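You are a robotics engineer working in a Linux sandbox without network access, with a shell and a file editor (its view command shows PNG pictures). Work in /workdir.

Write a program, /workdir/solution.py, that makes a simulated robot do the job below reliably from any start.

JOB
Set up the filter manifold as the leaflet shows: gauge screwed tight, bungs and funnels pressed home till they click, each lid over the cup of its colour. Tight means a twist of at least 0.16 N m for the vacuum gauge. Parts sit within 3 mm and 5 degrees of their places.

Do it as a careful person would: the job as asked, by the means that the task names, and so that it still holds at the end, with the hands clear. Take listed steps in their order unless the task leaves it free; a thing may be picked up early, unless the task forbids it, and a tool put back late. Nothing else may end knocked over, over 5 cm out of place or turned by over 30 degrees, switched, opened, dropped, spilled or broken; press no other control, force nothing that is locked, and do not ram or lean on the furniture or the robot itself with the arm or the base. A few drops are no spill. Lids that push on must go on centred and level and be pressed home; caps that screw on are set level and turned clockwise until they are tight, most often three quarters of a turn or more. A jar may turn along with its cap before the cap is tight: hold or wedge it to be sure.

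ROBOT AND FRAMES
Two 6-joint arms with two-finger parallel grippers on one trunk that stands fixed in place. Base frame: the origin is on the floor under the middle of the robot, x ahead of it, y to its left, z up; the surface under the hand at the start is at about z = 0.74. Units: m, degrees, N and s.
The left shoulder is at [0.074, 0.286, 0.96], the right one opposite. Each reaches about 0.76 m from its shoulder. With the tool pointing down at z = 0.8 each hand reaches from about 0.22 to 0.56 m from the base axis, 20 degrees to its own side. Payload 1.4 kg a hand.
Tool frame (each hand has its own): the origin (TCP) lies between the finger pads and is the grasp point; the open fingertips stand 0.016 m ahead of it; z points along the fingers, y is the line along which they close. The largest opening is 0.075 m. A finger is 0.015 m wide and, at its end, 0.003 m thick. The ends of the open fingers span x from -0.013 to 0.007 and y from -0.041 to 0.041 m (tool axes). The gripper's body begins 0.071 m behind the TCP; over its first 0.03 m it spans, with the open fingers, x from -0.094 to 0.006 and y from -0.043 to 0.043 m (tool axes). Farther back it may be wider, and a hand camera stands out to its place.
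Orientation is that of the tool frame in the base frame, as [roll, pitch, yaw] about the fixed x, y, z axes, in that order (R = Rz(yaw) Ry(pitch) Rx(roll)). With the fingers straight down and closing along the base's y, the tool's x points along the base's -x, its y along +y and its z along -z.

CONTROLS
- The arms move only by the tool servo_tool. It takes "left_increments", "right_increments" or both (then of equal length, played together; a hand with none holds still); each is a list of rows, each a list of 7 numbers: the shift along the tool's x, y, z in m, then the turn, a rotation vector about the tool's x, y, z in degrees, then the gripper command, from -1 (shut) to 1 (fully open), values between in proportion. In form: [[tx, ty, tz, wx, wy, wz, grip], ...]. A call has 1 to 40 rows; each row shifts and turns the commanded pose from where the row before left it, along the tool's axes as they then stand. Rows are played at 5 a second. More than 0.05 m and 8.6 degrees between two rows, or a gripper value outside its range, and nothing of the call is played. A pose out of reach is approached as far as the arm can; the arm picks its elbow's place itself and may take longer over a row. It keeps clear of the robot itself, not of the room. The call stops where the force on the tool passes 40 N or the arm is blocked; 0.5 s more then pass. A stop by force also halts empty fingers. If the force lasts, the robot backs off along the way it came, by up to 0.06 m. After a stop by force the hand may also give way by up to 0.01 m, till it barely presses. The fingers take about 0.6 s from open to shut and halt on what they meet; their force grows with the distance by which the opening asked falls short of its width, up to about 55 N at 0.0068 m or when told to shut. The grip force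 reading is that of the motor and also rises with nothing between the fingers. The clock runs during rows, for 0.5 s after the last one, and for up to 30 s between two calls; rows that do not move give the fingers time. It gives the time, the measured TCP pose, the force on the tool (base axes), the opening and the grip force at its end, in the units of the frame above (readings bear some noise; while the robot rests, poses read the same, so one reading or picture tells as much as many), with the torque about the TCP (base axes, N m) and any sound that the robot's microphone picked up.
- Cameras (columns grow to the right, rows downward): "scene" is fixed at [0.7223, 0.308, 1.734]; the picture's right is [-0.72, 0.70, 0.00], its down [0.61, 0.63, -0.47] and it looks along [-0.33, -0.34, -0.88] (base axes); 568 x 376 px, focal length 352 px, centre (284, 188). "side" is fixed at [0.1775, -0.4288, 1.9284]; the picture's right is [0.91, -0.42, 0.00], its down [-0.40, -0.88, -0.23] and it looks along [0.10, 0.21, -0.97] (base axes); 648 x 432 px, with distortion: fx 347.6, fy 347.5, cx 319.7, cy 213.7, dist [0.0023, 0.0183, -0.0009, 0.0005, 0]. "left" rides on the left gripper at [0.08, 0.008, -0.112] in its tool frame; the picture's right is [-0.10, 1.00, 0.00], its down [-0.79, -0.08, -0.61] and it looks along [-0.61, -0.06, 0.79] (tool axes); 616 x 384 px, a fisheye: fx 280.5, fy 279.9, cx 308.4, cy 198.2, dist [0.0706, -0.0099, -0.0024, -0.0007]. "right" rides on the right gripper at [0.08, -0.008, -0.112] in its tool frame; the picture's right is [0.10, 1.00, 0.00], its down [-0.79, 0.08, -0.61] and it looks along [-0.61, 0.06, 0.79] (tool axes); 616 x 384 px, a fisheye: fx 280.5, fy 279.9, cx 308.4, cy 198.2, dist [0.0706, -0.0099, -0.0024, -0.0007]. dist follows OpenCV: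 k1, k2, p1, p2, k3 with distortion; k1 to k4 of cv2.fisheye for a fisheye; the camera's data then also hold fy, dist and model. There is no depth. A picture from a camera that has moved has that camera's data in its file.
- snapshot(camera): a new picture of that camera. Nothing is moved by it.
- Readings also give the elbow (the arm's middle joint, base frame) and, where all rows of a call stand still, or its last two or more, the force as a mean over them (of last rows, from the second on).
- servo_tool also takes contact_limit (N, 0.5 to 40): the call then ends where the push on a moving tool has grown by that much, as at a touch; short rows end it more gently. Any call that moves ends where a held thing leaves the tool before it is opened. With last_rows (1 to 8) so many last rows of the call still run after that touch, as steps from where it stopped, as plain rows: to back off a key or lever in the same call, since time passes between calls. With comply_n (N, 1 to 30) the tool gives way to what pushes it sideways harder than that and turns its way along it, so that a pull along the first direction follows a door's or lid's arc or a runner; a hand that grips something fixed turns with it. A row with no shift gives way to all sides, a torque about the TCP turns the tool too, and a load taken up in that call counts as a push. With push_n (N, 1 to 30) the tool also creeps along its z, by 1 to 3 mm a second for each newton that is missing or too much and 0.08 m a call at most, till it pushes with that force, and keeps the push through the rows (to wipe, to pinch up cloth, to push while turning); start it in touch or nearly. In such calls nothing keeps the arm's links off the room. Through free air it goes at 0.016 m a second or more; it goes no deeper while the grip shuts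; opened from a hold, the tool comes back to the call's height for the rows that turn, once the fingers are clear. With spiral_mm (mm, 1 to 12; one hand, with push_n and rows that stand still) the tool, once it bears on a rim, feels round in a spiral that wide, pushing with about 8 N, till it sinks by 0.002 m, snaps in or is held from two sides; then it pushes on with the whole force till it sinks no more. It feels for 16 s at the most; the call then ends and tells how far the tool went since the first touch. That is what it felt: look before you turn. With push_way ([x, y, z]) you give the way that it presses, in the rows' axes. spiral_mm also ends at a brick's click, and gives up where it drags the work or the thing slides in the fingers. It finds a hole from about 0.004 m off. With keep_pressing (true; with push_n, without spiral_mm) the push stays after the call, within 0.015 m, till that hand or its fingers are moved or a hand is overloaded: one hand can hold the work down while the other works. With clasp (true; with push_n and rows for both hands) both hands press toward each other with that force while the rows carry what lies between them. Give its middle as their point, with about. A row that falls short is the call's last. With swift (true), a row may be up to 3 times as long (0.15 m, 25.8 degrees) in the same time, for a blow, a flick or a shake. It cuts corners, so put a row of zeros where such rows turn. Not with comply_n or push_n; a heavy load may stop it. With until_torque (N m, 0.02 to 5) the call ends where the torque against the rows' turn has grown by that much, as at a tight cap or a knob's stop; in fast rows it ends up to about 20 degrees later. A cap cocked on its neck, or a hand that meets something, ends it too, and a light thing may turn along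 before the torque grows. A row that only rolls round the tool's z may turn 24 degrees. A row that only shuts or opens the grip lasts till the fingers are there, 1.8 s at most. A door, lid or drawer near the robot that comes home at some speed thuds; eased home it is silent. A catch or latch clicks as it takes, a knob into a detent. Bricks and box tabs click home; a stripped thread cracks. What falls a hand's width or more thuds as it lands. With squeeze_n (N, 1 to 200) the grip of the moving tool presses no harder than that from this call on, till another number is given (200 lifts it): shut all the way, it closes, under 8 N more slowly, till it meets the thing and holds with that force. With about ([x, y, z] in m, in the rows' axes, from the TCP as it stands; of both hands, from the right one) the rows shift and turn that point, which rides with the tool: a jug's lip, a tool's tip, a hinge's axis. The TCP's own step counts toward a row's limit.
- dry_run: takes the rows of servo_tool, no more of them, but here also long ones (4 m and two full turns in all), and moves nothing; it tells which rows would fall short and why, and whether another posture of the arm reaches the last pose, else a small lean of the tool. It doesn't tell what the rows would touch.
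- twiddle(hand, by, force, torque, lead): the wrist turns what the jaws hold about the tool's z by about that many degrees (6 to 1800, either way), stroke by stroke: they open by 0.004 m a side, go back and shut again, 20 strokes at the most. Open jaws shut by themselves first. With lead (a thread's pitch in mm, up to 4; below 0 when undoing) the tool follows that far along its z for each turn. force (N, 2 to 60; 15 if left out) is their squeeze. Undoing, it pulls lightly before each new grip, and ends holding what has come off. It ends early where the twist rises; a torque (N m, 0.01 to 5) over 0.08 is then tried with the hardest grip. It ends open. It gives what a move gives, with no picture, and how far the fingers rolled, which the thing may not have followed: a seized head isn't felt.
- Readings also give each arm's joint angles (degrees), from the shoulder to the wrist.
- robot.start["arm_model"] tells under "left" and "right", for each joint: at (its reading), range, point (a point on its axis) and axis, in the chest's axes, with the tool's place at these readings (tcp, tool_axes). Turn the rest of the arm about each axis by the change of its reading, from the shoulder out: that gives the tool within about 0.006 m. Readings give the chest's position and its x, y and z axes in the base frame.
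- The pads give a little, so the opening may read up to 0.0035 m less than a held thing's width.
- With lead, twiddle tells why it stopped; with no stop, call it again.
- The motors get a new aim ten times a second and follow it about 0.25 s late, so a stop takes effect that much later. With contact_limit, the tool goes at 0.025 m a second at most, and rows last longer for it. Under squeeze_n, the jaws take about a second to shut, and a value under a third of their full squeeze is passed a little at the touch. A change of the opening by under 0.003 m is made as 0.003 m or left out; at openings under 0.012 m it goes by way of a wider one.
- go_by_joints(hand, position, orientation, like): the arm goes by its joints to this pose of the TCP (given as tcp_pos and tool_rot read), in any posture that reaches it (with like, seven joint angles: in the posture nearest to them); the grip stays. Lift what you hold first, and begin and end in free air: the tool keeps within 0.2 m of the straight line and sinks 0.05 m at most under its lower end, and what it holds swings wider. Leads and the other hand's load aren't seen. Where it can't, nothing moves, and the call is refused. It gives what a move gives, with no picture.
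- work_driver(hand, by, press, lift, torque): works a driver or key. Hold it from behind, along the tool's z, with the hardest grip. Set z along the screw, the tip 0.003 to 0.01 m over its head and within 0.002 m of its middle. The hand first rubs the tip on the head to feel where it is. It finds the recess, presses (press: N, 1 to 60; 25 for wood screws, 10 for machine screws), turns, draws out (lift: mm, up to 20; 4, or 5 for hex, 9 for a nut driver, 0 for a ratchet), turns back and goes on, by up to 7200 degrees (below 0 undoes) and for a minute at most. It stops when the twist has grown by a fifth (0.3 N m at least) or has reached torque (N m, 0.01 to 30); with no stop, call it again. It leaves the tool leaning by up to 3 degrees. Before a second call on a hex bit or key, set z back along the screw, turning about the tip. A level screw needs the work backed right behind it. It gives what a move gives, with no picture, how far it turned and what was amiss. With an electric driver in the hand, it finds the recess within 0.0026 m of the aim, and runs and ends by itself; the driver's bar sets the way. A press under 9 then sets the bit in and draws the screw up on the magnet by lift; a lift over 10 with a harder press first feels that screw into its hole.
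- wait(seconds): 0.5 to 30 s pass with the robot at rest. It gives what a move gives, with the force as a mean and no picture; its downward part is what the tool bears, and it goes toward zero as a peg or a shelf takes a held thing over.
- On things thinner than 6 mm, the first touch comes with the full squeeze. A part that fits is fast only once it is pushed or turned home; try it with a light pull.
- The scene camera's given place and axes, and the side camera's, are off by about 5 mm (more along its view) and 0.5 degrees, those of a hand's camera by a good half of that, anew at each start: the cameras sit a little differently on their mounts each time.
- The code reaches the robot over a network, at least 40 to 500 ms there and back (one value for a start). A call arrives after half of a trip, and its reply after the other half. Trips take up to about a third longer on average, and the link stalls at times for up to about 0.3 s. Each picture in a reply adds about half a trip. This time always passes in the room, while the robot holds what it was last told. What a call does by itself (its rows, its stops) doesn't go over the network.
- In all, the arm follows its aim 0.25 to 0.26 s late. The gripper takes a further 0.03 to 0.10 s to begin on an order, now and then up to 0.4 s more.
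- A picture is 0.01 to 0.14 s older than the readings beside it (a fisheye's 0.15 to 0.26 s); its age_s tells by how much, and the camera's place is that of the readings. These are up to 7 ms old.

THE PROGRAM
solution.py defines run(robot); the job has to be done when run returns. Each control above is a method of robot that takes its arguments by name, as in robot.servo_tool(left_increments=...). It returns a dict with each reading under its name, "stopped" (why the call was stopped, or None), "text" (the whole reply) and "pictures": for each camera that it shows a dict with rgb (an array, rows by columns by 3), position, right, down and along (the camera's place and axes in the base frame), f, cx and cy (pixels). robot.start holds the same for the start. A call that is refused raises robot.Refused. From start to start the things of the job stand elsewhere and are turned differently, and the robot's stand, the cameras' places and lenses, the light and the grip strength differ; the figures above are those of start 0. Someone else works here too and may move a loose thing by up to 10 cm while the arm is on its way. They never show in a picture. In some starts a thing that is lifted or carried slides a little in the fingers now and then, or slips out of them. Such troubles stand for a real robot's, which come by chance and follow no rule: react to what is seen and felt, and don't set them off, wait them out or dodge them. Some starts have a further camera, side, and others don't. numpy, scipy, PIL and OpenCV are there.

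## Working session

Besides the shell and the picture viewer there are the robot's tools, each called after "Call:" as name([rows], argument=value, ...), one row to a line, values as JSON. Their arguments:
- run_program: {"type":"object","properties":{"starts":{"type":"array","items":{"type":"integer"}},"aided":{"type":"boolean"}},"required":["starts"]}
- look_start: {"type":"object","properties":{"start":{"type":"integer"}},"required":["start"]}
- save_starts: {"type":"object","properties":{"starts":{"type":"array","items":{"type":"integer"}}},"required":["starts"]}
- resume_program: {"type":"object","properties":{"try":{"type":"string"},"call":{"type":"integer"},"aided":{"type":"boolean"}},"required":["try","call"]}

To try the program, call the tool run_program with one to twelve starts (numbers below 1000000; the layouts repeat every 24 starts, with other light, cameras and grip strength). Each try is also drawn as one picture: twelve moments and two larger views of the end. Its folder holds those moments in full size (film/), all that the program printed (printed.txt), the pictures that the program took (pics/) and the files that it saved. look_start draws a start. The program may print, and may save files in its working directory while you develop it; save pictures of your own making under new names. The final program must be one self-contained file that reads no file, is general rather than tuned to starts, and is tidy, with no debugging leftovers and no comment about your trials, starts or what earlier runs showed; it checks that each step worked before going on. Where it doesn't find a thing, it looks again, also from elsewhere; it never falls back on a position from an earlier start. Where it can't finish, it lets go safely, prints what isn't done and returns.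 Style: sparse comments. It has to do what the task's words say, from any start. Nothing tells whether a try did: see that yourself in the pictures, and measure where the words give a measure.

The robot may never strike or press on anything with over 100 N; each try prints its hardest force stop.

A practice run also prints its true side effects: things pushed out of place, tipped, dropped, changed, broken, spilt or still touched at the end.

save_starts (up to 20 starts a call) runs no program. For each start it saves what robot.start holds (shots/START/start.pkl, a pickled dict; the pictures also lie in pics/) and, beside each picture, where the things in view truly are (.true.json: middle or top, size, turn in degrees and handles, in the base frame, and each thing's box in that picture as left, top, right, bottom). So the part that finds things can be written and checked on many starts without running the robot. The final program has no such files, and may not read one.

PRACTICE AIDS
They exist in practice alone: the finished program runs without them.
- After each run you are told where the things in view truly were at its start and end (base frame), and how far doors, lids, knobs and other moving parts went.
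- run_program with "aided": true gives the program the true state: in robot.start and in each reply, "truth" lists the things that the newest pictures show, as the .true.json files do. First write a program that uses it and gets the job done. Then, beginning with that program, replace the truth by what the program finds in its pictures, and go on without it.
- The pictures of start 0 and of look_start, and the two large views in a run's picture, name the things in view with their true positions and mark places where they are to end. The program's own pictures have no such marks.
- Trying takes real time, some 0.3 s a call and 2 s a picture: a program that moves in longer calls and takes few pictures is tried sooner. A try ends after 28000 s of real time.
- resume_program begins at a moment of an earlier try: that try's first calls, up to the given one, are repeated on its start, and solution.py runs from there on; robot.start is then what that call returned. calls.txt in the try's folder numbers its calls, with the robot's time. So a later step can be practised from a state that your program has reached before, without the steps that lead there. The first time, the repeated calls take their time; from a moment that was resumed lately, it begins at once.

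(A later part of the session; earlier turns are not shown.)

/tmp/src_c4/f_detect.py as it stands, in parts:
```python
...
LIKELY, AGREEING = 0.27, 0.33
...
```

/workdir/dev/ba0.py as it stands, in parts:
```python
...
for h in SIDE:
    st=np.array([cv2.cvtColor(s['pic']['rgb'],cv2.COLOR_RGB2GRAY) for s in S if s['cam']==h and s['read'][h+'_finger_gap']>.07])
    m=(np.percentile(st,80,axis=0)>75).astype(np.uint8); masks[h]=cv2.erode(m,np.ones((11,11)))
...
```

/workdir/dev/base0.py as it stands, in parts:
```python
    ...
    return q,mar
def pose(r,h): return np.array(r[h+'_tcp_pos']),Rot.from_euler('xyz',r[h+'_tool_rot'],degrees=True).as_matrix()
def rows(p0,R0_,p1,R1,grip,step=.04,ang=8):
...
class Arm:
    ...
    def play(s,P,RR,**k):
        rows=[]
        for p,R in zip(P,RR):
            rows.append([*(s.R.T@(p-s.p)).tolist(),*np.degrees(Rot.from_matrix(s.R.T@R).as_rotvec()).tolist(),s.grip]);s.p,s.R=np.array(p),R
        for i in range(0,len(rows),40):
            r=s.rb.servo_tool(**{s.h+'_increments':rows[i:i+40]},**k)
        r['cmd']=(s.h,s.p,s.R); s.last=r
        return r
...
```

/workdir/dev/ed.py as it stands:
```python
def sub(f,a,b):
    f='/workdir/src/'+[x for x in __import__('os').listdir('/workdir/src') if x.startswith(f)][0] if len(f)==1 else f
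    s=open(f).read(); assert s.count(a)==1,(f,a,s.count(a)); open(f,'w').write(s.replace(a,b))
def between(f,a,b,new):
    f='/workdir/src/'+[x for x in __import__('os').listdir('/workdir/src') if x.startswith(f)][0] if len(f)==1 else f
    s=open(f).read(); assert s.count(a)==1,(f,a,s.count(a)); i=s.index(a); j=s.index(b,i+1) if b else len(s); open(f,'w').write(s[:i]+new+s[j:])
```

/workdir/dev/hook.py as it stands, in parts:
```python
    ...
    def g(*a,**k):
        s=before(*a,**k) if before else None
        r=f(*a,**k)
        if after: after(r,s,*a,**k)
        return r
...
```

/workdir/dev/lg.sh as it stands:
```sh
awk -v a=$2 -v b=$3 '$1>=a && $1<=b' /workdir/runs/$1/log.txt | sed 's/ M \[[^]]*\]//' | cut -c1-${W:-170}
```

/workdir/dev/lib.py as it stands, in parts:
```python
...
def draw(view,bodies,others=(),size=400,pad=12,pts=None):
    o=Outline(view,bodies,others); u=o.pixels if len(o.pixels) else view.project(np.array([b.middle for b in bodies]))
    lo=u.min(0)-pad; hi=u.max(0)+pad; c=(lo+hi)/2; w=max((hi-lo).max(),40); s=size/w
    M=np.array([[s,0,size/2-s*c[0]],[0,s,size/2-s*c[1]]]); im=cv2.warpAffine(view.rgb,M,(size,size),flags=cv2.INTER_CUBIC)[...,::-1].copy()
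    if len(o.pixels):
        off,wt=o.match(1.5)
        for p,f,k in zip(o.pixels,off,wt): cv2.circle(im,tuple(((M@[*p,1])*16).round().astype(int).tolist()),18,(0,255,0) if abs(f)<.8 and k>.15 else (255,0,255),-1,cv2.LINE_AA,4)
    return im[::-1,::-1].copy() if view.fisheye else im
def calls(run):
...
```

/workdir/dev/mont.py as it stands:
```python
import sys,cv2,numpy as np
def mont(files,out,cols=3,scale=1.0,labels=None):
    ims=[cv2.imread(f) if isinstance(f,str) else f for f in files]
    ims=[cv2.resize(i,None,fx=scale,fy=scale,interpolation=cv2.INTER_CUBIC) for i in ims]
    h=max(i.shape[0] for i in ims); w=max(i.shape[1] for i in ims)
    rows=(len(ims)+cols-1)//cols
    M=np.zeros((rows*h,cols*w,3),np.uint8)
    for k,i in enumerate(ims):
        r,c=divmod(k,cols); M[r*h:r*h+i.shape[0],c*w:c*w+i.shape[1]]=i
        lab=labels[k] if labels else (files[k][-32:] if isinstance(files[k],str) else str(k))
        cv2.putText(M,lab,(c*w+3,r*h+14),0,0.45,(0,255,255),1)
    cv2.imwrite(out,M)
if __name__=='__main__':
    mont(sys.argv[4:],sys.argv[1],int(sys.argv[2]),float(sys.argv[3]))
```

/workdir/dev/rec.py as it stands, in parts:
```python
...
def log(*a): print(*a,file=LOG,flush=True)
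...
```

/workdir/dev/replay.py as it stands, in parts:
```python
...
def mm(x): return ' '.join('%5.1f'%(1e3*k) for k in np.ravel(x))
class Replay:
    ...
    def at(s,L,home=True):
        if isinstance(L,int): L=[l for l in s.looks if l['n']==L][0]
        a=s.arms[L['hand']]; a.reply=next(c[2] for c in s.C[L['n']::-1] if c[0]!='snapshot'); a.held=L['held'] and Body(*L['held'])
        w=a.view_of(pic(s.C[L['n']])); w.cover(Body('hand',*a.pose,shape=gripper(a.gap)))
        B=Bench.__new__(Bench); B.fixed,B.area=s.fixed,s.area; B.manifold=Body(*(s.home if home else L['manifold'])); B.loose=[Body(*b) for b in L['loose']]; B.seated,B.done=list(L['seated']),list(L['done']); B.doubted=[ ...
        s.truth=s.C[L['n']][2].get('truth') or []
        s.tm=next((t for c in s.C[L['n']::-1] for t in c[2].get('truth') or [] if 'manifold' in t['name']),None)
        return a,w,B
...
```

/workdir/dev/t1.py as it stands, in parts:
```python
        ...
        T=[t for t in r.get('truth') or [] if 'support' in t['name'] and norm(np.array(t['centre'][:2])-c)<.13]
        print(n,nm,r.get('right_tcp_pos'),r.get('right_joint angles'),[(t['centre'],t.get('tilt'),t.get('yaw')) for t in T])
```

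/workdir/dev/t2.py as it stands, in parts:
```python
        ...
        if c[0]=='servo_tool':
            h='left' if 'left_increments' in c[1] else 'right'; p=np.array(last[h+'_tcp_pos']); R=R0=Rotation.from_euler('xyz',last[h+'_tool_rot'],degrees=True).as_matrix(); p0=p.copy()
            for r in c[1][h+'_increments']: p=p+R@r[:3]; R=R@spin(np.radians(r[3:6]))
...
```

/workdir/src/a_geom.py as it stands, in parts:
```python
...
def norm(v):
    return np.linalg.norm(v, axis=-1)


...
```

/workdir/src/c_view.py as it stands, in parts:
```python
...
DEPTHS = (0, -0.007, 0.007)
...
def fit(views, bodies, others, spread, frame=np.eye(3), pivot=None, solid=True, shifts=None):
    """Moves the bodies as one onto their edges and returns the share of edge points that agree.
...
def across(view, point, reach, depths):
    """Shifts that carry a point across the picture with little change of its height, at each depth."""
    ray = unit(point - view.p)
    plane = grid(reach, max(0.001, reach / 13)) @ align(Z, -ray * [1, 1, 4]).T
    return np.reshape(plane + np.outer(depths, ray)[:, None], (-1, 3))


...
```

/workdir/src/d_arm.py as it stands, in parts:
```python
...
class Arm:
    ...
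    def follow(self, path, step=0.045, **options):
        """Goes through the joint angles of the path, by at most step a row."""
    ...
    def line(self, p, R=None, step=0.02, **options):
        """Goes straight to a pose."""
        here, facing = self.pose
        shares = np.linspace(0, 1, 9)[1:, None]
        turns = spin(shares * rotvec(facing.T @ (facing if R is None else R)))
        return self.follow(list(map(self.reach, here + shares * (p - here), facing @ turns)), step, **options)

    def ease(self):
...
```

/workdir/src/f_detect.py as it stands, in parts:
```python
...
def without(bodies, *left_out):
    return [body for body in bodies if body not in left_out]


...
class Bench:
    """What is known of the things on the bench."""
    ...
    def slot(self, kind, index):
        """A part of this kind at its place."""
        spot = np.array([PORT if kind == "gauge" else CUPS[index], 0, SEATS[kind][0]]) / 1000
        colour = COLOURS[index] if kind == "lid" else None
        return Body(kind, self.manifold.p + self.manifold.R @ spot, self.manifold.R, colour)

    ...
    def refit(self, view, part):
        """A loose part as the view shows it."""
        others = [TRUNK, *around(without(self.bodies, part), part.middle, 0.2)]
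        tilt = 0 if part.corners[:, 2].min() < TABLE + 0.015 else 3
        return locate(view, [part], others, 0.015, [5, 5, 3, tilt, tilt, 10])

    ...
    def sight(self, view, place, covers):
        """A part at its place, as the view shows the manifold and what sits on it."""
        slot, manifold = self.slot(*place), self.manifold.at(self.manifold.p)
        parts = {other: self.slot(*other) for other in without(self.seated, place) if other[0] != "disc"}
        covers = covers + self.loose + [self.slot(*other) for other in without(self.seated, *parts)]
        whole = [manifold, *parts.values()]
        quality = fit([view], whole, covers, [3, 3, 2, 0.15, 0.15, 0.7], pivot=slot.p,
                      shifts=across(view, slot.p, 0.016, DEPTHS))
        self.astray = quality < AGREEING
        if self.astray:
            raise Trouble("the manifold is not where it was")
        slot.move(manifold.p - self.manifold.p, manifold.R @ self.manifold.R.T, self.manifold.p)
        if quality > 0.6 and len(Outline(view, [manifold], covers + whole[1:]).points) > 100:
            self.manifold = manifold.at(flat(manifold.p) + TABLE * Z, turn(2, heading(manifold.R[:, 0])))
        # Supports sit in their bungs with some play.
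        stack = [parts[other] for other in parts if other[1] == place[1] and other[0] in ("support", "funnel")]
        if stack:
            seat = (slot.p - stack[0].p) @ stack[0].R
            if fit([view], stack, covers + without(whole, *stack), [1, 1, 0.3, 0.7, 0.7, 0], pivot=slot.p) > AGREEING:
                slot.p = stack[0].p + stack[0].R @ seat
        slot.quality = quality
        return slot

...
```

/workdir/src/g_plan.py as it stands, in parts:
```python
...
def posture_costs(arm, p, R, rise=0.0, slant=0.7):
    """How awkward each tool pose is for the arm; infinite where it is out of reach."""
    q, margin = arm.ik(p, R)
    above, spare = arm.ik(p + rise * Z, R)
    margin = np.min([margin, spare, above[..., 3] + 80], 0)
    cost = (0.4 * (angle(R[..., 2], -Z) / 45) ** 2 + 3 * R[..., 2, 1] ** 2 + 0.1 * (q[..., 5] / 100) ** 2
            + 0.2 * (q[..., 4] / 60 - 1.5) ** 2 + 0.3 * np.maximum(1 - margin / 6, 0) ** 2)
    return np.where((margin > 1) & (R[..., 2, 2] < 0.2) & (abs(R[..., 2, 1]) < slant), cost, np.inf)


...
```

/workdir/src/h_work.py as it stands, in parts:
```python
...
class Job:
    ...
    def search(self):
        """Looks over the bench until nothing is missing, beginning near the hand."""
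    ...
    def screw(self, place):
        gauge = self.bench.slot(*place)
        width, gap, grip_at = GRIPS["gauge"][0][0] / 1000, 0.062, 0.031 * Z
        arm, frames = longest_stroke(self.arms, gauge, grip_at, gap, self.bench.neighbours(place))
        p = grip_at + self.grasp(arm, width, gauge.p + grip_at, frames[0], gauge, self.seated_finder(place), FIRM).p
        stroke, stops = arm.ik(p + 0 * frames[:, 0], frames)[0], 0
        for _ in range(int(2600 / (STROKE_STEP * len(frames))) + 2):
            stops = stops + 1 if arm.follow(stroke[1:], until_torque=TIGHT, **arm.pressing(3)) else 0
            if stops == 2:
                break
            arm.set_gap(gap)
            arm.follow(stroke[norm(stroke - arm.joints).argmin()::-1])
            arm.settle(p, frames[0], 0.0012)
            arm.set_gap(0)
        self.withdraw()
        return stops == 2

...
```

View /workdir/view/b.png

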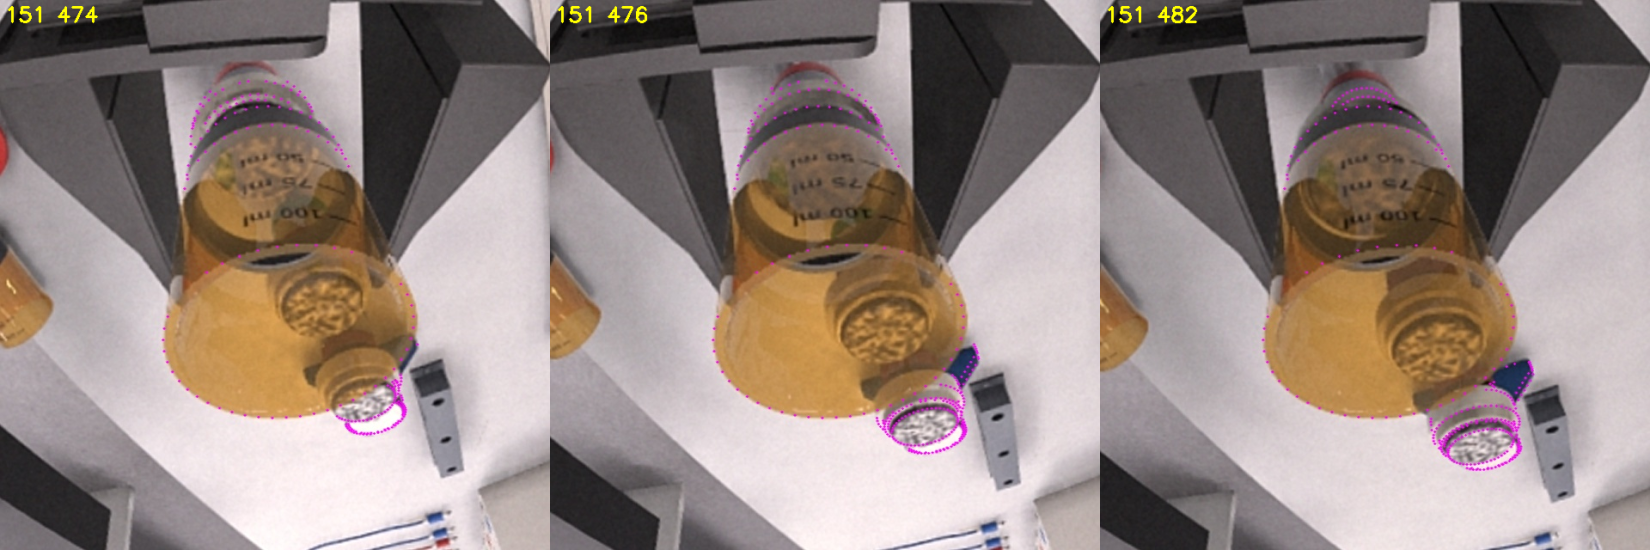

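```bash
cd /workdir/dev && export OMP_NUM_THREADS=1 OPENBLAS_NUM_THREADS=1; cat replay.py; grep -n "^LOW\|^HIGH\|WRIST =" ../src/a_geom.py; W=150 sh lg.sh 041_start149 570 590 | cut -c1-170;  W=150 sh lg.sh 041_start145 372 412 | cut -c1-170
```

```text
from lib import *
cv2.setNumThreads(1)
def mm(x): return ' '.join('%5.1f'%(1e3*k) for k in np.ravel(x))
class Replay:
    def __init__(s,run):
        s.run=run; s.C=calls(run); d=f'/workdir/runs/{run}/'; s.looks=[]; f=open(d+'looks.pkl','rb')
        while True:
            try: s.looks.append(pickle.load(f))
            except EOFError: break
        it=iter([c for c in s.C if c[0]=='snapshot'])
        rb=type('R',(),dict(start=s.C[0][2],snapshot=lambda s,camera:{'pictures':{camera:pic(next(it))}}))()
        s.arms={h:Arm(rb,h) for h in SIDE}
        for a,k in zip(s.arms.values(),pickle.load(open(d+'cal.pkl','rb'))): a.errors,a.mount,a.white=k
        F,s.area=pickle.load(open(d+'fixed.pkl','rb')); s.fixed=[]
        for kind,p,R,sh in F: S=Shape.__new__(Shape); S.__dict__=sh; s.fixed.append(Body(kind,p,R,shape=S))
        s.home=s.looks[0]['manifold'] if s.looks else None
    def at(s,L,home=True):
        if isinstance(L,int): L=[l for l in s.looks if l['n']==L][0]
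        a=s.arms[L['hand']]; a.reply=next(c[2] for c in s.C[L['n']::-1] if c[0]!='snapshot'); a.held=L['held'] and Body(*L['held'])
        w=a.view_of(pic(s.C[L['n']])); w.cover(Body('hand',*a.pose,shape=gripper(a.gap)))
        B=Bench.__new__(Bench); B.fixed,B.area=s.fixed,s.area; B.manifold=Body(*(s.home if home else L['manifold'])); B.loose=[Body(*b) for b in L['loose']]; B.seated,B.done=list(L['seated']),list(L['done']); B.doubted=[]; B.astray=False
        s.truth=s.C[L['n']][2].get('truth') or []
        s.tm=next((t for c in s.C[L['n']::-1] for t in c[2].get('truth') or [] if 'manifold' in t['name']),None)
        return a,w,B
    def tr(s,kind,p):
        t=min((t for t in s.truth if kind_of(t)==kind),key=lambda t:norm(t['centre']-p),default=None)
        return t if t and norm(t['centre']-p)<.05 else None
    def true_slot(s,B,place):
        M=B.manifold; return s.tm['centre']+turn(2,s.tm['yaw'])@((B.slot(*place).middle-M.middle)@M.R)
77:LOW = np.array([-148, -88, 2, -88, 2, -118])
78:HIGH = np.array([173, 118, 175, 88, 178, 118])
570 1060   refit funnel 0.2 -1.4 -0.0 q 0.76
573 1064   refit funnel 0.0 0.1 0.6 q 0.82
574 1066   shut p 327.9 179.3 769.0 F [-2.9, -3.9, 0.5] gap 53.6 
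578 1074   SLID 2.0 -0.0 -3.3 turn 0.8
578 1074   sight -0.5 -1.4 -0.9 q 0.64 
580 1077   sight -1.2 -0.8 -1.1 q 0.70 
583 1082   press 3.5 p 386.3 -234.6 876.5 F [-8.1, -3.3, 9.5] gap 53.6  above 5.2
584 1084   press 3.5 p 386.1 -234.5 875.8 F [-3.7, -2.8, 6.1] gap 53.6  above 4.5
586 1085   SLID -1.4 -0.0 0.2 turn 10.3
586 1085   sight -1.0 -2.2 -0.9 q 0.70 
587 1088 TROUBLE the hand is held up p 382.9 -238.3 887.3 F [-0.2, 0.5, -0.5] gap 53.6 
372 604  found  disc at 628.9 -631.0 745.0 tilt 0 {}
372 604 CARRY right  disc at 628.9 -631.0 745.0 tilt 0 pitch 48 roll -26 cost 0.8 -> ('disc', 1) pitch 48 roll -5 cost 1.1 grip (40, 1.5, 7, 0, 0) cpu
374 607   refit disc -1.1 -0.2 -2.0 q 0.55
376 609   refit disc -1.5 -0.1 -1.0 q 0.59
379 612   refit disc -5.4 0.4 -0.5 q 0.53
382 614   refit disc -1.6 0.2 0.5 q 0.59
383 616   shut p 613.1 -631.3 756.3 F [-3.6, 2.7, 0.6] gap 37.4 
387 624   sight -1.5 -0.1 1.1 q 0.63 
389 625   sight -1.1 -2.7 -0.1 q 0.65 
392 630   press 3.5 p 492.0 -159.6 880.2 F [-0.4, 0.0, 4.9] gap 37.4  above 5.8
393 632   press 3.5 p 493.6 -158.5 880.4 F [-0.3, 0.5, 3.7] gap 37.4  above 5.9
393 632   withdraw p 493.6 -158.5 880.4 F [-0.3, 0.5, 3.7] gap 37.4 
397 639   inspect ('disc', 1) False 0.0 0.0 0.0 tilt 0.2 q 0.69 true 
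399 641   inspect ('disc', 1) False 0.0 0.0 0.0 tilt 0.1 q 0.72 true 
401 644   HEARD thud
407 651   withdraw p 494.0 -156.5 883.2 F [0.8, -0.1, -0.2] gap 39.4 
410 654   inspect ('disc', 1) False 0.0 0.0 0.0 tilt 0.2 q 0.00 true 
412 658   inspect ('disc', 1) False 0.0 0.0 0.0 tilt 0.1 q 0.00 true 
412 658 TROUBLE a disc is not at its place p 494.3 -156.1 956.0 F [1.0, -0.6, 1.5] gap 65.5 
412 658   withdraw p 494.3 -156.1 956.0 F [1.0, -0.6, 1.5] gap 65.5 
```

```bash
cd /workdir/dev && export OMP_NUM_THREADS=1 OPENBLAS_NUM_THREADS=1; python - <<'E'
import glob,re,numpy as np
rows=[];G=[]
for f in sorted(glob.glob('../runs/0[234]*/log.txt')):
    for blk in open(f).read().split('CARRY')[1:]:
        h=blk.split('\n')[0]
        if ' disc at' not in h.split('->')[0]: continue
        pitch=int(re.search(r'pitch (\d+)',h).group(1)); g=re.search(r'shut.*gap (\S+)',blk); e=re.findall(r'sight.*ERR (\S+) (\S+) (\S+)',blk)
        ins=re.search(r"inspect \('disc', \d\) (\w+)",blk)
        if g: G.append((pitch,float(g.group(1)),ins and ins.group(1)=='True','thud' in blk,f[8:20]))
        if e: rows.append((pitch,*map(float,e[-1])))
r=np.array(rows)
for a,b in ((0,10),(10,20),(20,32),(32,44),(44,70)):
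    m=(r[:,0]>=a)&(r[:,0]<b); g=[x for x in G if a<=x[0]<b]
    print(a,b,m.sum(),r[m,1:].mean(0).round(1),r[m,1:].std(0).round(1),'n',len(g),'straight at once %.2f'%np.mean([bool(x[2]) for x in g]),'thuds',sum(x[3] for x in g))
print(np.percentile([g[1] for g in G],[0,2,10,50,90,100])); print([g for g in G if g[1]<38 or g[3]])
E
python - <<'E'
import os; os.chdir('/workdir/dev')
from replay import *
R=Replay('041_start145'); ims=[]
for n in (374,376,379,382):
    a,w,B=R.at(n,False); b=min((b for b in B.loose if b.kind=='disc'),key=lambda b:norm(b.p-a.pose[0])); s=B.refit(w,b); ims.append(draw(w,[s],pad=25))
cv2.imwrite('../view/a.png',np.hstack(ims))
E
```

```text
0 10 73 [-0.4 -0.4  1. ] [2.7 0.6 2.6] n 176 straight at once 0.97 thuds 0
10 20 20 [-0.8 -0.4  1.5] [0.9 0.7 1. ] n 45 straight at once 0.96 thuds 0
20 32 11 [-0.2 -0.4  0.8] [4.6 0.9 2.2] n 26 straight at once 0.88 thuds 0
32 44 20 [-1.1 -0.3  0.3] [1.8 0.7 1.4] n 47 straight at once 0.91 thuds 0
44 70 4 [ 2.3 -0.2  0.6] [2.8 0.4 1.1] n 10 straight at once 0.80 thuds 1
[37.4 38.5 38.6 38.8 39.  39.2]
[(48, 37.4, False, True, '041_start145')]
```

View /workdir/view/a.png

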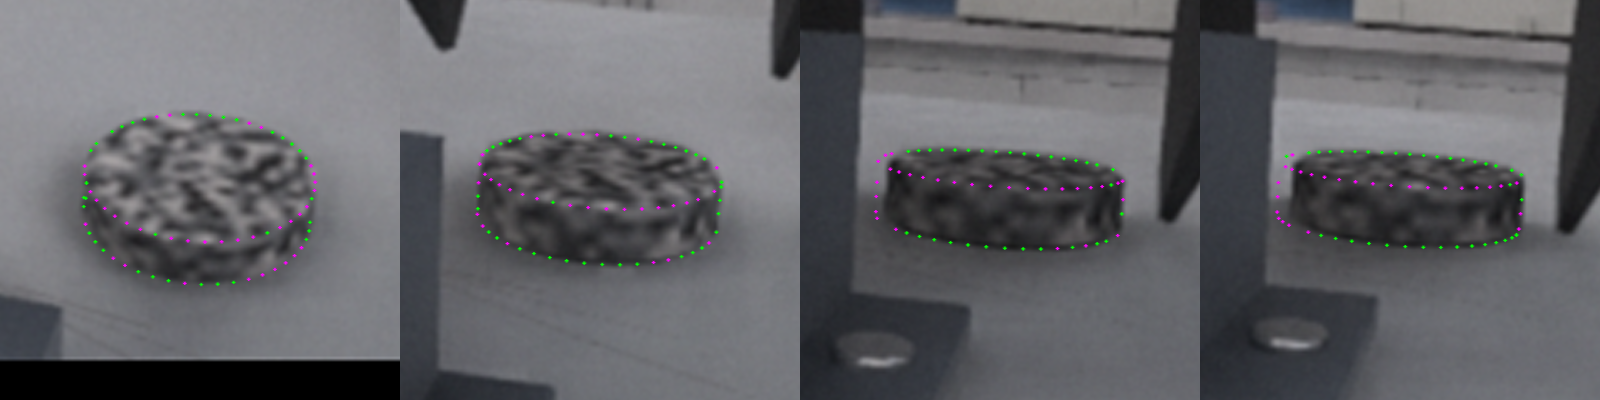

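```bash
cd /workdir/dev && export OMP_NUM_THREADS=1 OPENBLAS_NUM_THREADS=1; python - <<'E'
from lib import *
allq=[]
for d in sorted(glob.glob('../runs/03[1346]_*')+glob.glob('../runs/041_*')):
    C=calls(d[8:]); last=C[0][2]
    for n,c in enumerate(C):
        if c[0]!='servo_tool': continue
        h='left' if 'left_increments' in c[1] else 'right'; rows=np.array(c[1][h+'_increments'])
        q0,q1=(np.delete(r[h+'_joint angles'],2) for r in (last,c[2])); dp=norm(np.subtract(last[h+'_tcp_pos'],c[2][h+'_tcp_pos'])); last=c[2]
        turnsum=norm(rows[:,3:6]).sum()
        if n>48 and dp<.045 and (abs(q1-q0).max()>22 or turnsum>20) and 'until_torque' not in c[1] and not (abs(q1-q0).argmax()==5 and c[2][h+'_finger_gap']>.058):
            print(d[8:],n,len(rows),'dp %.0f turn %.0f'%(dp*1e3,turnsum),q0.round(),(q1-q0).round(),c[2][h+'_finger_gap'])
E
```

```text
031_start100 166 4 dp 24 turn 19 [48. 36. 83. 19. 89. -2.] [ -0.  24. -55.  50.  -1.  -0.] 0.024
031_start100 204 5 dp 29 turn 30 [  2.   5. 121.  25.  92.  -0.] [ -0.  26. -43.  47.  -1.   0.] 0.0221
031_start100 246 4 dp 30 turn 24 [ 15.  12. 110.  34.  92.   2.] [ -0.  22. -38.  39.  -2.  -0.] 0.0216
031_start100 290 8 dp 4 turn 49 [  1.  -8. 135.   5.  91.  -0.] [  1.  40. -60.  69.   0.  -0.] 0.0672
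031_start100 490 18 dp 16 turn 129 [ 52.  44.  82.  81. 161. -63.] [-25.  -5. -34.   6. -70.  64.] 0.0694
031_start102 167 3 dp 39 turn 8 [36. 43. 67. 41. 88. -2.] [  0.  15. -37.  30.  -0.  -0.] 0.0237
031_start103 254 5 dp 37 turn 24 [ 8. 24. 97. 34. 90. -4.] [  1.  28. -55.  51.   1.  -0.] 0.022
031_start104 552 6 dp 20 turn 36 [34. 48. 33. 82. 90.  2.] [  1. -34.  65. -66.   9.   7.] 0.0746
031_start104 582 6 dp 16 turn 36 [ 41.  13.  97.  18. 100.   9.] [ -2.  33. -64.  63. -11.  -8.] 0.0746
031_start105 214 6 dp 25 turn 34 [ 12.  16. 108.  20.  91.  -1.] [  0.  36. -68.  66.   0.  -0.] 0.0241
031_start105 510 7 dp 22 turn 40 [  9.   8. 109.  17.  80. -11.] [  3.  37. -70.  70.  11.   9.] 0.0706
031_start106 196 6 dp 17 turn 38 [ 17.   6. 121.  17.  87.  -3.] [  2.  34. -56.  60.   4.  -0.] 0.023
031_start107 476 10 dp 4 turn 64 [ 56.  46.  90.  86. 112. -17.] [-18. -34.  27. -33. -21.  21.] 0.0678
031_start97 160 6 dp 43 turn 38 [ 41.  18. 110.  -1. 103.   8.] [ -6.  27. -64.  73. -11.  -7.] 0.075
031_start97 177 4 dp 12 turn 8 [41. 62. 35. 59. 94.  5.] [  0. -15.  34. -32.   1.   0.] 0.0342
031_start97 213 4 dp 40 turn 16 [41. 40. 79. 19. 96.  5.] [ -1.  21. -53.  48.  -2.  -0.] 0.0234
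031_start97 219 6 dp 38 turn 39 [39. 46. 45. 72. 92.  1.] [  1. -28.  66. -73.  10.   8.] 0.075
031_start97 297 20 dp 32 turn 145 [26. 58. 32. 85. 90. 51.] [  11.    4.    2.    2.    8. -133.] 0.0342
031_start97 358 13 dp 27 turn 91 [ 24.  56.  52.  86. 120. -68.] [-16.  -4. -11.   0. -32.  64.] 0.0235
031_start97 562 14 dp 26 turn 0 [-30.  83.  31.  22. 101.  73.] [  0. -13.  35. -29.   0.   1.] 0.0
031_start99 188 17 dp 35 turn 123 [  46.   64.   31.   79.  102. -111.] [ -8.   0. -12.  -5. -11. 112.] 0.0207
033_start108 386 13 dp 26 turn 0 [ -7.  86.  31.  12.  81. -90.] [  0. -11.  32. -29.   0.  -1.] 0.0
033_start108 399 14 dp 30 turn 0 [  -6.   84.   26.   34.   87. -104.] [  0. -16.  39. -29.   0.  -1.] 0.0
033_start109 226 8 dp 9 turn 48 [ 20.   2. 125.   8.  87.  -5.] [  1.  43. -71.  76.   3.  -0.] 0.0669
033_start110 148 8 dp 19 turn 49 [ -5. -13. 147.  -5.  87.  -4.] [  2.  37. -59.  71.   4.  -0.] 0.0245
033_start110 480 8 dp 7 turn 50 [ -3. -42. 144.  27.  88.  -3.] [  2.  46. -44.  48.   2.   0.] 0.0691
033_start111 239 7 dp 7 turn 43 [ 12.  11. 116.   6.  89.   4.] [ -0.  42. -78.  78.   0.  -0.] 0.0668
033_start111 378 6 dp 36 turn 39 [35. 47. 42. 74. 90. -1.] [  2. -29.  68. -76.  10.   7.] 0.0749
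033_start111 740 5 dp 13 turn 30 [ 12.   7. 100.  26.  89.   4.] [  0.  35. -65.  60.   0.  -0.] 0.0307
033_start112 417 8 dp 43 turn 53 [ 27.   2. 133. -20.  94.   1.] [ -1.  42. -93. 104.  -3.  -1.] 0.0687
033_start112 593 6 dp 36 turn 38 [38. 48. 40. 74. 90.  2.] [  3. -28.  68. -76.  10.   8.] 0.075
033_start112 690 6 dp 27 turn 34 [ -2.  10. 113.  -1.  92.  -1.] [ -2.  33. -65.  65.  -0.  -0.] 0.0747
033_start113 199 6 dp 28 turn 38 [ 17.  14. 112.  16.  86.  -6.] [  2.  38. -71.  70.   5.   0.] 0.0238
033_start113 379 14 dp 27 turn 0 [ -12.   80.   34.   31.   86. -110.] [  0. -13.  34. -27.   0.  -0.] 0.0
033_start113 398 14 dp 29 turn 0 [ -8.  78.  38.  36. 101. -86.] [  1. -13.  32. -24.   1.  -0.] 0.0
033_start114 183 8 dp 21 turn 49 [  5.   9. 126.  -4.  83.  -3.] [  2.  44. -86.  90.   6.  -0.] 0.0236
033_start114 270 9 dp 27 turn 58 [ 34.  16. 119. -14.  98.  -9.] [ -4.  46. -98.  99. -13. -31.] 0.0689
033_start115 231 9 dp 6 turn 59 [ 13. -14. 148. -14.  91.   2.] [ -0.  44. -71.  85.  -1.   0.] 0.0669
033_start116 414 10 dp 30 turn 65 [  2. -16. 152. -26.  91.   0.] [ -0.  46. -88. 106.  -1.   0.] 0.0691
033_start116 446 12 dp 32 turn 71 [ 25.  -7. 152. -42. 114.   6.] [-10.  39. -92. 121. -24.  -4.] 0.0683
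033_start117 134 6 dp 20 turn 33 [ 25.  18. 107.  16.  92.   4.] [ -0.  36. -69.  65.  -0.  -0.] 0.0226
033_start117 257 7 dp 12 turn 44 [ 26.  10. 117.   1.  94.   3.] [ -1.  42. -77.  79.  -2.   1.] 0.0666
033_start117 277 8 dp 9 turn 50 [ 36.  -2. 140.  19.  82. -19.] [  9.  42. -49.  53.  16.   8.] 0.0666
033_start118 202 4 dp 39 turn 18 [-7. 30. 88. 44. 86. -3.] [  1.  22. -45.  41.   2.   0.] 0.0237
033_start118 374 9 dp 15 turn 57 [ -9.   4. 133. -14.  81.  -2.] [  3.  47. -90. 100.   7.  -1.] 0.0662
033_start118 449 13 dp 31 turn 0 [-26.  91.  26.   1.  98.  68.] [  0. -11.  34. -30.   0.   2.] 0.0
033_start118 464 14 dp 28 turn 0 [-23.  85.  28.  24.  82. -90.] [ -2. -13.  35. -29.  -1.  -3.] 0.0
033_start119 283 8 dp 13 turn 50 [ 12.   4. 127.  -3.  90.  -1.] [ -0.  46. -83.  87.   0.   0.] 0.067
034_start121 378 14 dp 31 turn 0 [ -28.   86.   24.   33.   83. -110.] [  0. -16.  40. -31.   0.  -1.] 0.0
034_start121 513 7 dp 29 turn 43 [ 23.   9. 112.   8. 106.  15.] [ -5.  39. -79.  79. -17.  -8.] 0.0707
034_start122 326 6 dp 44 turn 33 [  1.  12. 118.  -8.  90.   1.] [ -0.  30. -69.  70.  -0.  -0.] 0.0749
034_start124 241 8 dp 11 turn 52 [  2. -10. 140.  -0.  92.   0.] [ -1.  41. -64.  74.  -2.  -0.] 0.067
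034_start124 409 19 dp 12 turn 129 [ 51.  43.  84.  79. 161. -66.] [-24.  -4. -35.   8. -70.  67.] 0.0694
034_start124 442 16 dp 25 turn 116 [-24.  38.  88.  84.  34.  56.] [ 25.  -7. -26.   3.  56. -56.] 0.0706
034_start127 248 6 dp 22 turn 37 [  7.  14. 112.  17.  88.  -4.] [  1.  38. -70.  69.   3.  -0.] 0.0234
034_start129 198 6 dp 25 turn 34 [ 11.  16. 108.  20.  90.  -1.] [  1.  36. -68.  66.   1.  -0.] 0.0266
034_start129 527 7 dp 19 turn 40 [  9.   7. 110.  17.  80. -12.] [  3.  38. -70.  69.  11.  10.] 0.0683
034_start129 559 7 dp 44 turn 39 [37. 47. 42. 73. 92.  2.] [ -0. -29.  67. -75.  10.   7.] 0.075
034_start130 203 6 dp 19 turn 37 [ 18.   6. 120.  17.  88.  -3.] [  2.  33. -55.  59.   4.  -0.] 0.0234
034_start130 259 6 dp 39 turn 38 [ 40.  17. 111.  -3. 101.   6.] [ -6.  30. -69.  75. -11.  -9.] 0.075
034_start130 324 7 dp 39 turn 40 [39. 48. 41. 72. 90. -2.] [ -0. -29.  69. -76.  11.   8.] 0.075
034_start130 486 7 dp 44 turn 40 [40. 48. 40. 72. 90. -2.] [ -2. -30.  70. -75.  10.   8.] 0.075
034_start131 509 16 dp 15 turn 116 [-34.  44.  74.  86.  32.  60.] [ 22.  -5. -25.   2.  59. -57.] 0.0693
034_start131 575 10 dp 6 turn 64 [ 56.  45.  90.  85. 112. -18.] [-17. -34.  27. -32. -21.  22.] 0.0683
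036_start132 281 3 dp 27 turn 13 [12. 36. 75. 43. 88.  2.] [ -0.  22. -46.  38.  -0.  -0.] 0.022
036_start132 513 13 dp 28 turn 0 [-10.  85.  35.   4.  97.  68.] [  0. -10.  30. -27.   0.   1.] 0.0
036_start132 528 14 dp 28 turn 0 [  -7.   81.   33.   30.   83. -109.] [  0. -14.  35. -28.   0.  -1.] 0.0
036_start133 163 5 dp 29 turn 31 [ 21.  14. 109.  29.  89.  -5.] [  1.  31. -54.  54.   1.  -0.] 0.0224
036_start133 250 8 dp 15 turn 51 [ 21.   1. 129.   2.  88.  -6.] [  1.  44. -74.  82.   2.   0.] 0.067
036_start133 477 6 dp 40 turn 35 [  56.   32.  110.    1.   67. -117.] [  1.  25. -51.  60.   1.   0.] 0.069
036_start133 497 19 dp 5 turn 134 [-30.  42.  87.  85.  18.  44.] [ 27.  -7. -30.   2.  72. -50.] 0.0677
036_start134 159 8 dp 20 turn 49 [ -4. -14. 148.  -5.  88.  -4.] [  2.  38. -60.  71.   3.   0.] 0.0237
036_start135 263 7 dp 10 turn 44 [ 11.  10. 117.   5.  88.   4.] [  1.  44. -80.  81.   0.  -0.] 0.067
036_start135 550 5 dp 3 turn 31 [12.  7. 98. 27. 89.  4.] [ -0.  35. -62.  58.  -0.  -0.] 0.0307
036_start136 410 8 dp 39 turn 52 [ 27.   2. 132. -19.  93.   1.] [ -1.  41. -90. 102.  -1.  -1.] 0.0686
036_start137 192 7 dp 25 turn 40 [ 19.  12. 114.  18.  94.   6.] [ -0.  39. -71.  70.  -4. -12.] 0.023
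036_start137 363 14 dp 28 turn 0 [ -12.   85.   24.   37.   90. -104.] [  0. -17.  41. -31.   1.  -1.] 0.0
036_start137 392 14 dp 28 turn 0 [ -9.  82.  30.  38.  98. -92.] [  0. -16.  37. -28.   1.  -0.] 0.0
036_start137 415 4 dp 4 turn 16 [-15.  70.  31.  48.  90.  -3.] [ -2. -13.  30. -26. -10. -10.] 0.0542
036_start137 428 3 dp 12 turn 15 [-18.  57.  61.  22.  80. -14.] [  2.  13. -32.  27.  10.  10.] 0.0542
036_start137 455 14 dp 28 turn 0 [-10.  83.  28.  40.  98. -92.] [  1. -16.  38. -28.   1.  -0.] 0.0
036_start138 303 8 dp 13 turn 50 [  5.   9. 124.  -4.  84.  -3.] [  3.  45. -85.  90.   5.  -0.] 0.0232
036_start138 389 9 dp 19 turn 59 [ 34.  15. 121. -18.  97.  -9.] [ -3.  43. -93. 100. -12. -31.] 0.069
036_start139 262 10 dp 9 turn 67 [ 13. -15. 157. -30.  92.   2.] [ -1.  45. -80. 102.  -2.  -0.] 0.0671
036_start140 423 10 dp 28 turn 64 [  3. -15. 150. -26.  93.  -1.] [ -2.  45. -86. 105.  -2.   1.] 0.0687
036_start140 465 12 dp 41 turn 73 [ 26.  -7. 156. -45. 114.   7.] [-10.  40. -96. 126. -24.  -4.] 0.0689
036_start141 166 6 dp 16 turn 33 [ 25.  17. 107.  16.  92.   4.] [ -0.  37. -70.  66.  -0.  -0.] 0.0224
036_start141 316 8 dp 8 turn 50 [ 36.  -1. 140.  18.  83. -20.] [  9.  42. -50.  54.  16.   9.] 0.0665
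036_start142 318 8 dp 10 turn 48 [ -8.   7. 122.   3.  82.  -2.] [  3.  44. -79.  83.   6.  -0.] 0.0664
036_start142 394 9 dp 20 turn 0 [ -24.   90.   31.    5.   80. -106.] [  0.  -8.  24. -21.   0.  -0.] 0.0
036_start142 413 13 dp 26 turn 0 [-19.  90.  25.  13.  98. -74.] [  0. -13.  35. -30.   1.  -1.] 0.0
036_start142 427 14 dp 27 turn 0 [ -22.   81.   32.   33.   87. -102.] [  0. -14.  35. -28.   1.  -1.] 0.0
036_start142 572 7 dp 22 turn 40 [  7.   5. 113.  15.  94.   8.] [ -2.  38. -71.  72.  -6.   1.] 0.0705
036_start143 157 3 dp 6 turn 11 [51. 61. 51. 19. 91.  4.] [  0.  -8.  22. -25.   0.   0.] 0.0338
036_start143 261 8 dp 11 turn 50 [ 13.   4. 125.  -1.  90.  -0.] [  0.  46. -80.  84.  -0.  -0.] 0.067
041_start145 367 14 dp 31 turn 0 [-25.  86.  28.  24.  92. -80.] [  0. -14.  37. -29.   1.  -1.] 0.0
041_start146 476 9 dp 36 turn 55 [ 18. -16. 142.  -4.  85.  -2.] [  2.  44. -74.  86.   3.  -0.] 0.0683
041_start148 177 5 dp 27 turn 30 [  1.   5. 121.  25.  91.  -1.] [ -0.  28. -45.  48.  -0.   0.] 0.0217
041_start148 238 8 dp 5 turn 49 [  2.  -9. 136.   5.  92.  -0.] [ -0.  40. -60.  69.  -1.  -0.] 0.0668
041_start148 417 18 dp 15 turn 128 [ 51.  44.  83.  80. 160. -64.] [-25.  -4. -35.   7. -70.  64.] 0.0693
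041_start149 198 3 dp 18 turn 4 [60. 68. 24. 50. 90. -3.] [ -0. -12.  29. -21.  -0.   0.] 0.0335
041_start149 255 9 dp 21 turn 57 [ -9.  -9. 140.  -5.  85.  10.] [  8.  43. -68.  80.   7. -12.] 0.0688
041_start149 621 9 dp 23 turn 60 [  0. -17. 135.  14.  64. -23.] [ 11.  41. -61.  69.  28.  22.] 0.0688
041_start150 169 2 dp 25 turn 7 [36. 43. 64. 44. 87. -2.] [  0.  13. -31.  25.   0.   0.] 0.0221
041_start151 574 4 dp 42 turn 19 [ 36.  52.  75. -28.  90.   0.] [ -0.   7. -39.  50.  -0.  -0.] 0.0684
041_start152 624 14 dp 34 turn 0 [  7.  82.  31.  26.  92. 105.] [ -0. -13.  35. -29.  -0.   1.] 0.0
041_start152 651 3 dp 14 turn 12 [47. 30. 70. 34. 89.  1.] [  0.  20. -43.  36.  -0.  -0.] 0.031
041_start153 187 6 dp 22 turn 35 [ 12.  16. 109.  19.  91.  -1.] [ -0.  37. -68.  67.  -0.  -0.] 0.0241
041_start153 491 7 dp 22 turn 40 [  9.   7. 110.  16.  81. -11.] [  2.  37. -70.  70.  10.  10.] 0.0683
041_start154 195 6 dp 21 turn 38 [ 18.   5. 122.  16.  88.  -3.] [  2.  34. -57.  61.   4.  -0.] 0.0222
041_start154 432 5 dp 22 turn 31 [ 39.  14. 101.  15.  92.   0.] [ -1.  34. -70.  66.  -2.  -0.] 0.0689
041_start155 491 14 dp 35 turn 0 [20. 79. 30. 29. 87. 98.] [ -1. -16.  37. -26.   1.   1.] 0.0
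```

```bash
cd /workdir/dev && export OMP_NUM_THREADS=1 OPENBLAS_NUM_THREADS=1; cp ../src/f_detect.py /tmp/f_old.py; python - <<'E'
from ed import *
sub('d',"""        \"\"\"Goes straight to a pose.\"\"\"
""","""        \"\"\"Goes straight toward a pose, as far as that is possible without the wrist swinging round.\"\"\"
""")
sub('d',"""        return self.follow(list(map(self.reach, here + shares * (p - here), facing @ turns)), step, **options)
""","""        path = np.array(list(map(self.reach, here + shares * (p - here), facing @ turns)))
        steady = np.all(abs(np.diff(path, axis=0, prepend=[self.joints]))[:, 3:] < [25, 12, 7], 1)
        return self.follow(path[np.logical_and.accumulate(steady)], step, **options)
""")
sub('g',"""            + 0.2 * (q[..., 4] / 60 - 1.5) ** 2 + 0.3 * np.maximum(1 - margin / 6, 0) ** 2)""",
"""            + 0.45 * sideways ** 2 + 2 * sideways ** 8 + 0.3 * np.maximum(1 - margin / 6, 0) ** 2)""")
sub('g',"""    margin = np.min([margin, spare, above[..., 3] + 80], 0)
""","""    margin, sideways = np.min([margin, spare, above[..., 3] + 80], 0), q[..., 4] / 90 - 1
""")
sub('f',"""        slot, manifold = self.slot(*place), self.manifold.at(self.manifold.p)
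        parts = {other: self.slot(*other) for other in without(self.seated, place) if other[0] != "disc"}
        covers = covers + self.loose + [self.slot(*other) for other in without(self.seated, *parts)]
        whole = [manifold, *parts.values()]
        quality = fit([view], whole, covers, [3, 3, 2, 0.15, 0.15, 0.7], pivot=slot.p,
                      shifts=across(view, slot.p, 0.016, DEPTHS))
        self.astray = quality < AGREEING
""","""        slot, fits = self.slot(*place), []
        places = [other for other in without(self.seated, place) if other[0] != "disc"]
        covers = covers + self.loose + [self.slot(*other) for other in without(self.seated, *places)]
        for shifts in (None, across(view, slot.p, 0.004, [0]), across(view, slot.p, 0.016, DEPTHS)):
            whole = [self.manifold.at(self.manifold.p), *(self.slot(*other) for other in places)]
            fits.append((fit([view], whole, covers, [3, 3, 2, 0.15, 0.15, 0.7], pivot=slot.p, shifts=shifts), whole))
        quality, whole = max(fits, key=lambda found: found[0])
        manifold, parts = whole[0], dict(zip(places, whole[1:]))
        self.astray = quality < AGREEING
""")
E
cat > cmp_sight.py <<'E'
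from replay import *
import lib
ns=dict(vars(lib)); exec(open('/tmp/f_old.py').read(),ns); old=ns['Bench'].sight
for s in sys.argv[1:]:
    R=Replay('041_start'+s); n=0
    for L in R.looks:
        if L['by']!='insert' or not L['task'][3]: continue
        a,w,B=R.at(L,False); r=[]; M=B.manifold
        for f in (old,Bench.sight):
            B.manifold=M; p0=B.slot(*L['task'][3]).p
            try: x=f(B,w,L['task'][3],[a.load]); r.append((x.p-p0,x.quality))
            except Exception as e: r.append((np.zeros(3),0))
        n+=1
        if norm(r[0][0]-r[1][0])>.0012: print(s,L['n'],L['task'][3],'old',mm(r[0][0]),'%.2f'%r[0][1],'new',mm(r[1][0]),'%.2f'%r[1][1])
    print(s,'sights',n)
E
(python cmp_sight.py 144 145 146 147 148 149 > /tmp/c1 2>&1 & python cmp_sight.py 150 151 152 153 154 155 > /tmp/c2 2>&1; wait); cat /tmp/c1 /tmp/c2
```

```text
144 490 ('funnel', 2) old  -1.8  -1.3   2.9 0.64 new  -1.5  -0.6   1.1 0.74
144 sights 34
145 sights 34
146 sights 32
147 sights 33
148 400 ('funnel', 0) old  -0.3  -2.6  -0.8 0.71 new  -1.0   0.8   0.8 0.74
148 405 ('funnel', 0) old  -1.5  -1.7  -0.7 0.74 new  -1.2   1.5   2.1 0.74
148 409 ('funnel', 0) old  -0.4  -1.6  -0.7 0.62 new  -0.0   1.0   1.4 0.70
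148 477 ('funnel', 1) old  -1.4  -0.8  -1.0 0.61 new  -0.3  -0.5  -0.4 0.66
148 sights 35
149 461 ('funnel', 2) old   2.2  -0.7   1.0 0.68 new   0.5  -0.2   1.2 0.69
149 463 ('funnel', 2) old   1.0  -1.5  -1.1 0.69 new  -0.1   0.6   2.3 0.76
149 485 ('funnel', 2) old   0.7  -2.2  -1.3 0.73 new   0.2   0.0   2.1 0.80
149 499 ('funnel', 2) old   0.9  -0.5   3.5 0.67 new   2.4  -2.7   0.1 0.68
149 sights 42
150 451 ('funnel', 0) old   0.8  -3.5  -0.6 0.61 new  -0.4  -0.9   1.6 0.74
150 456 ('funnel', 0) old  -0.1  -3.4  -0.3 0.63 new  -0.1  -1.2   2.1 0.70
150 533 ('funnel', 1) old  -0.7  -2.0   5.2 0.62 new  -2.3   0.2   2.9 0.69
150 sights 34
151 482 ('funnel', 0) old  -1.4 -10.9  -2.3 0.54 new  -0.9   0.0   1.3 0.60
151 489 ('funnel', 0) old  -1.3 -10.9  -2.5 0.52 new  -1.5  -3.2   0.3 0.64
151 499 ('funnel', 0) old   0.2  -9.9  -3.7 0.57 new   1.8  -1.2  -0.1 0.58
151 605 ('funnel', 1) old   2.2  -0.5   0.4 0.58 new   0.2  -0.9   1.2 0.61
151 660 ('funnel', 2) old  -1.4  -1.2   3.2 0.63 new  -0.5  -0.2   2.0 0.66
151 719 ('lid', 0) old  -1.4   0.6  -0.4 0.56 new  -0.2   0.5  -1.2 0.58
151 sights 41
152 sights 34
153 419 ('funnel', 0) old  -1.6   3.0   0.9 0.59 new  -1.0  -0.4   1.8 0.73
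153 421 ('funnel', 0) old  -2.5   3.3   0.9 0.58 new  -0.8  -0.2   1.8 0.71
153 sights 33
154 sights 32
155 450 ('funnel', 0) old  -0.2  -7.7  -4.4 0.58 new  -1.0  -2.0   1.3 0.74
155 452 ('funnel', 0) old   1.1  -2.1   1.6 0.61 new  -0.3  -0.7   1.8 0.81
155 sights 37
```

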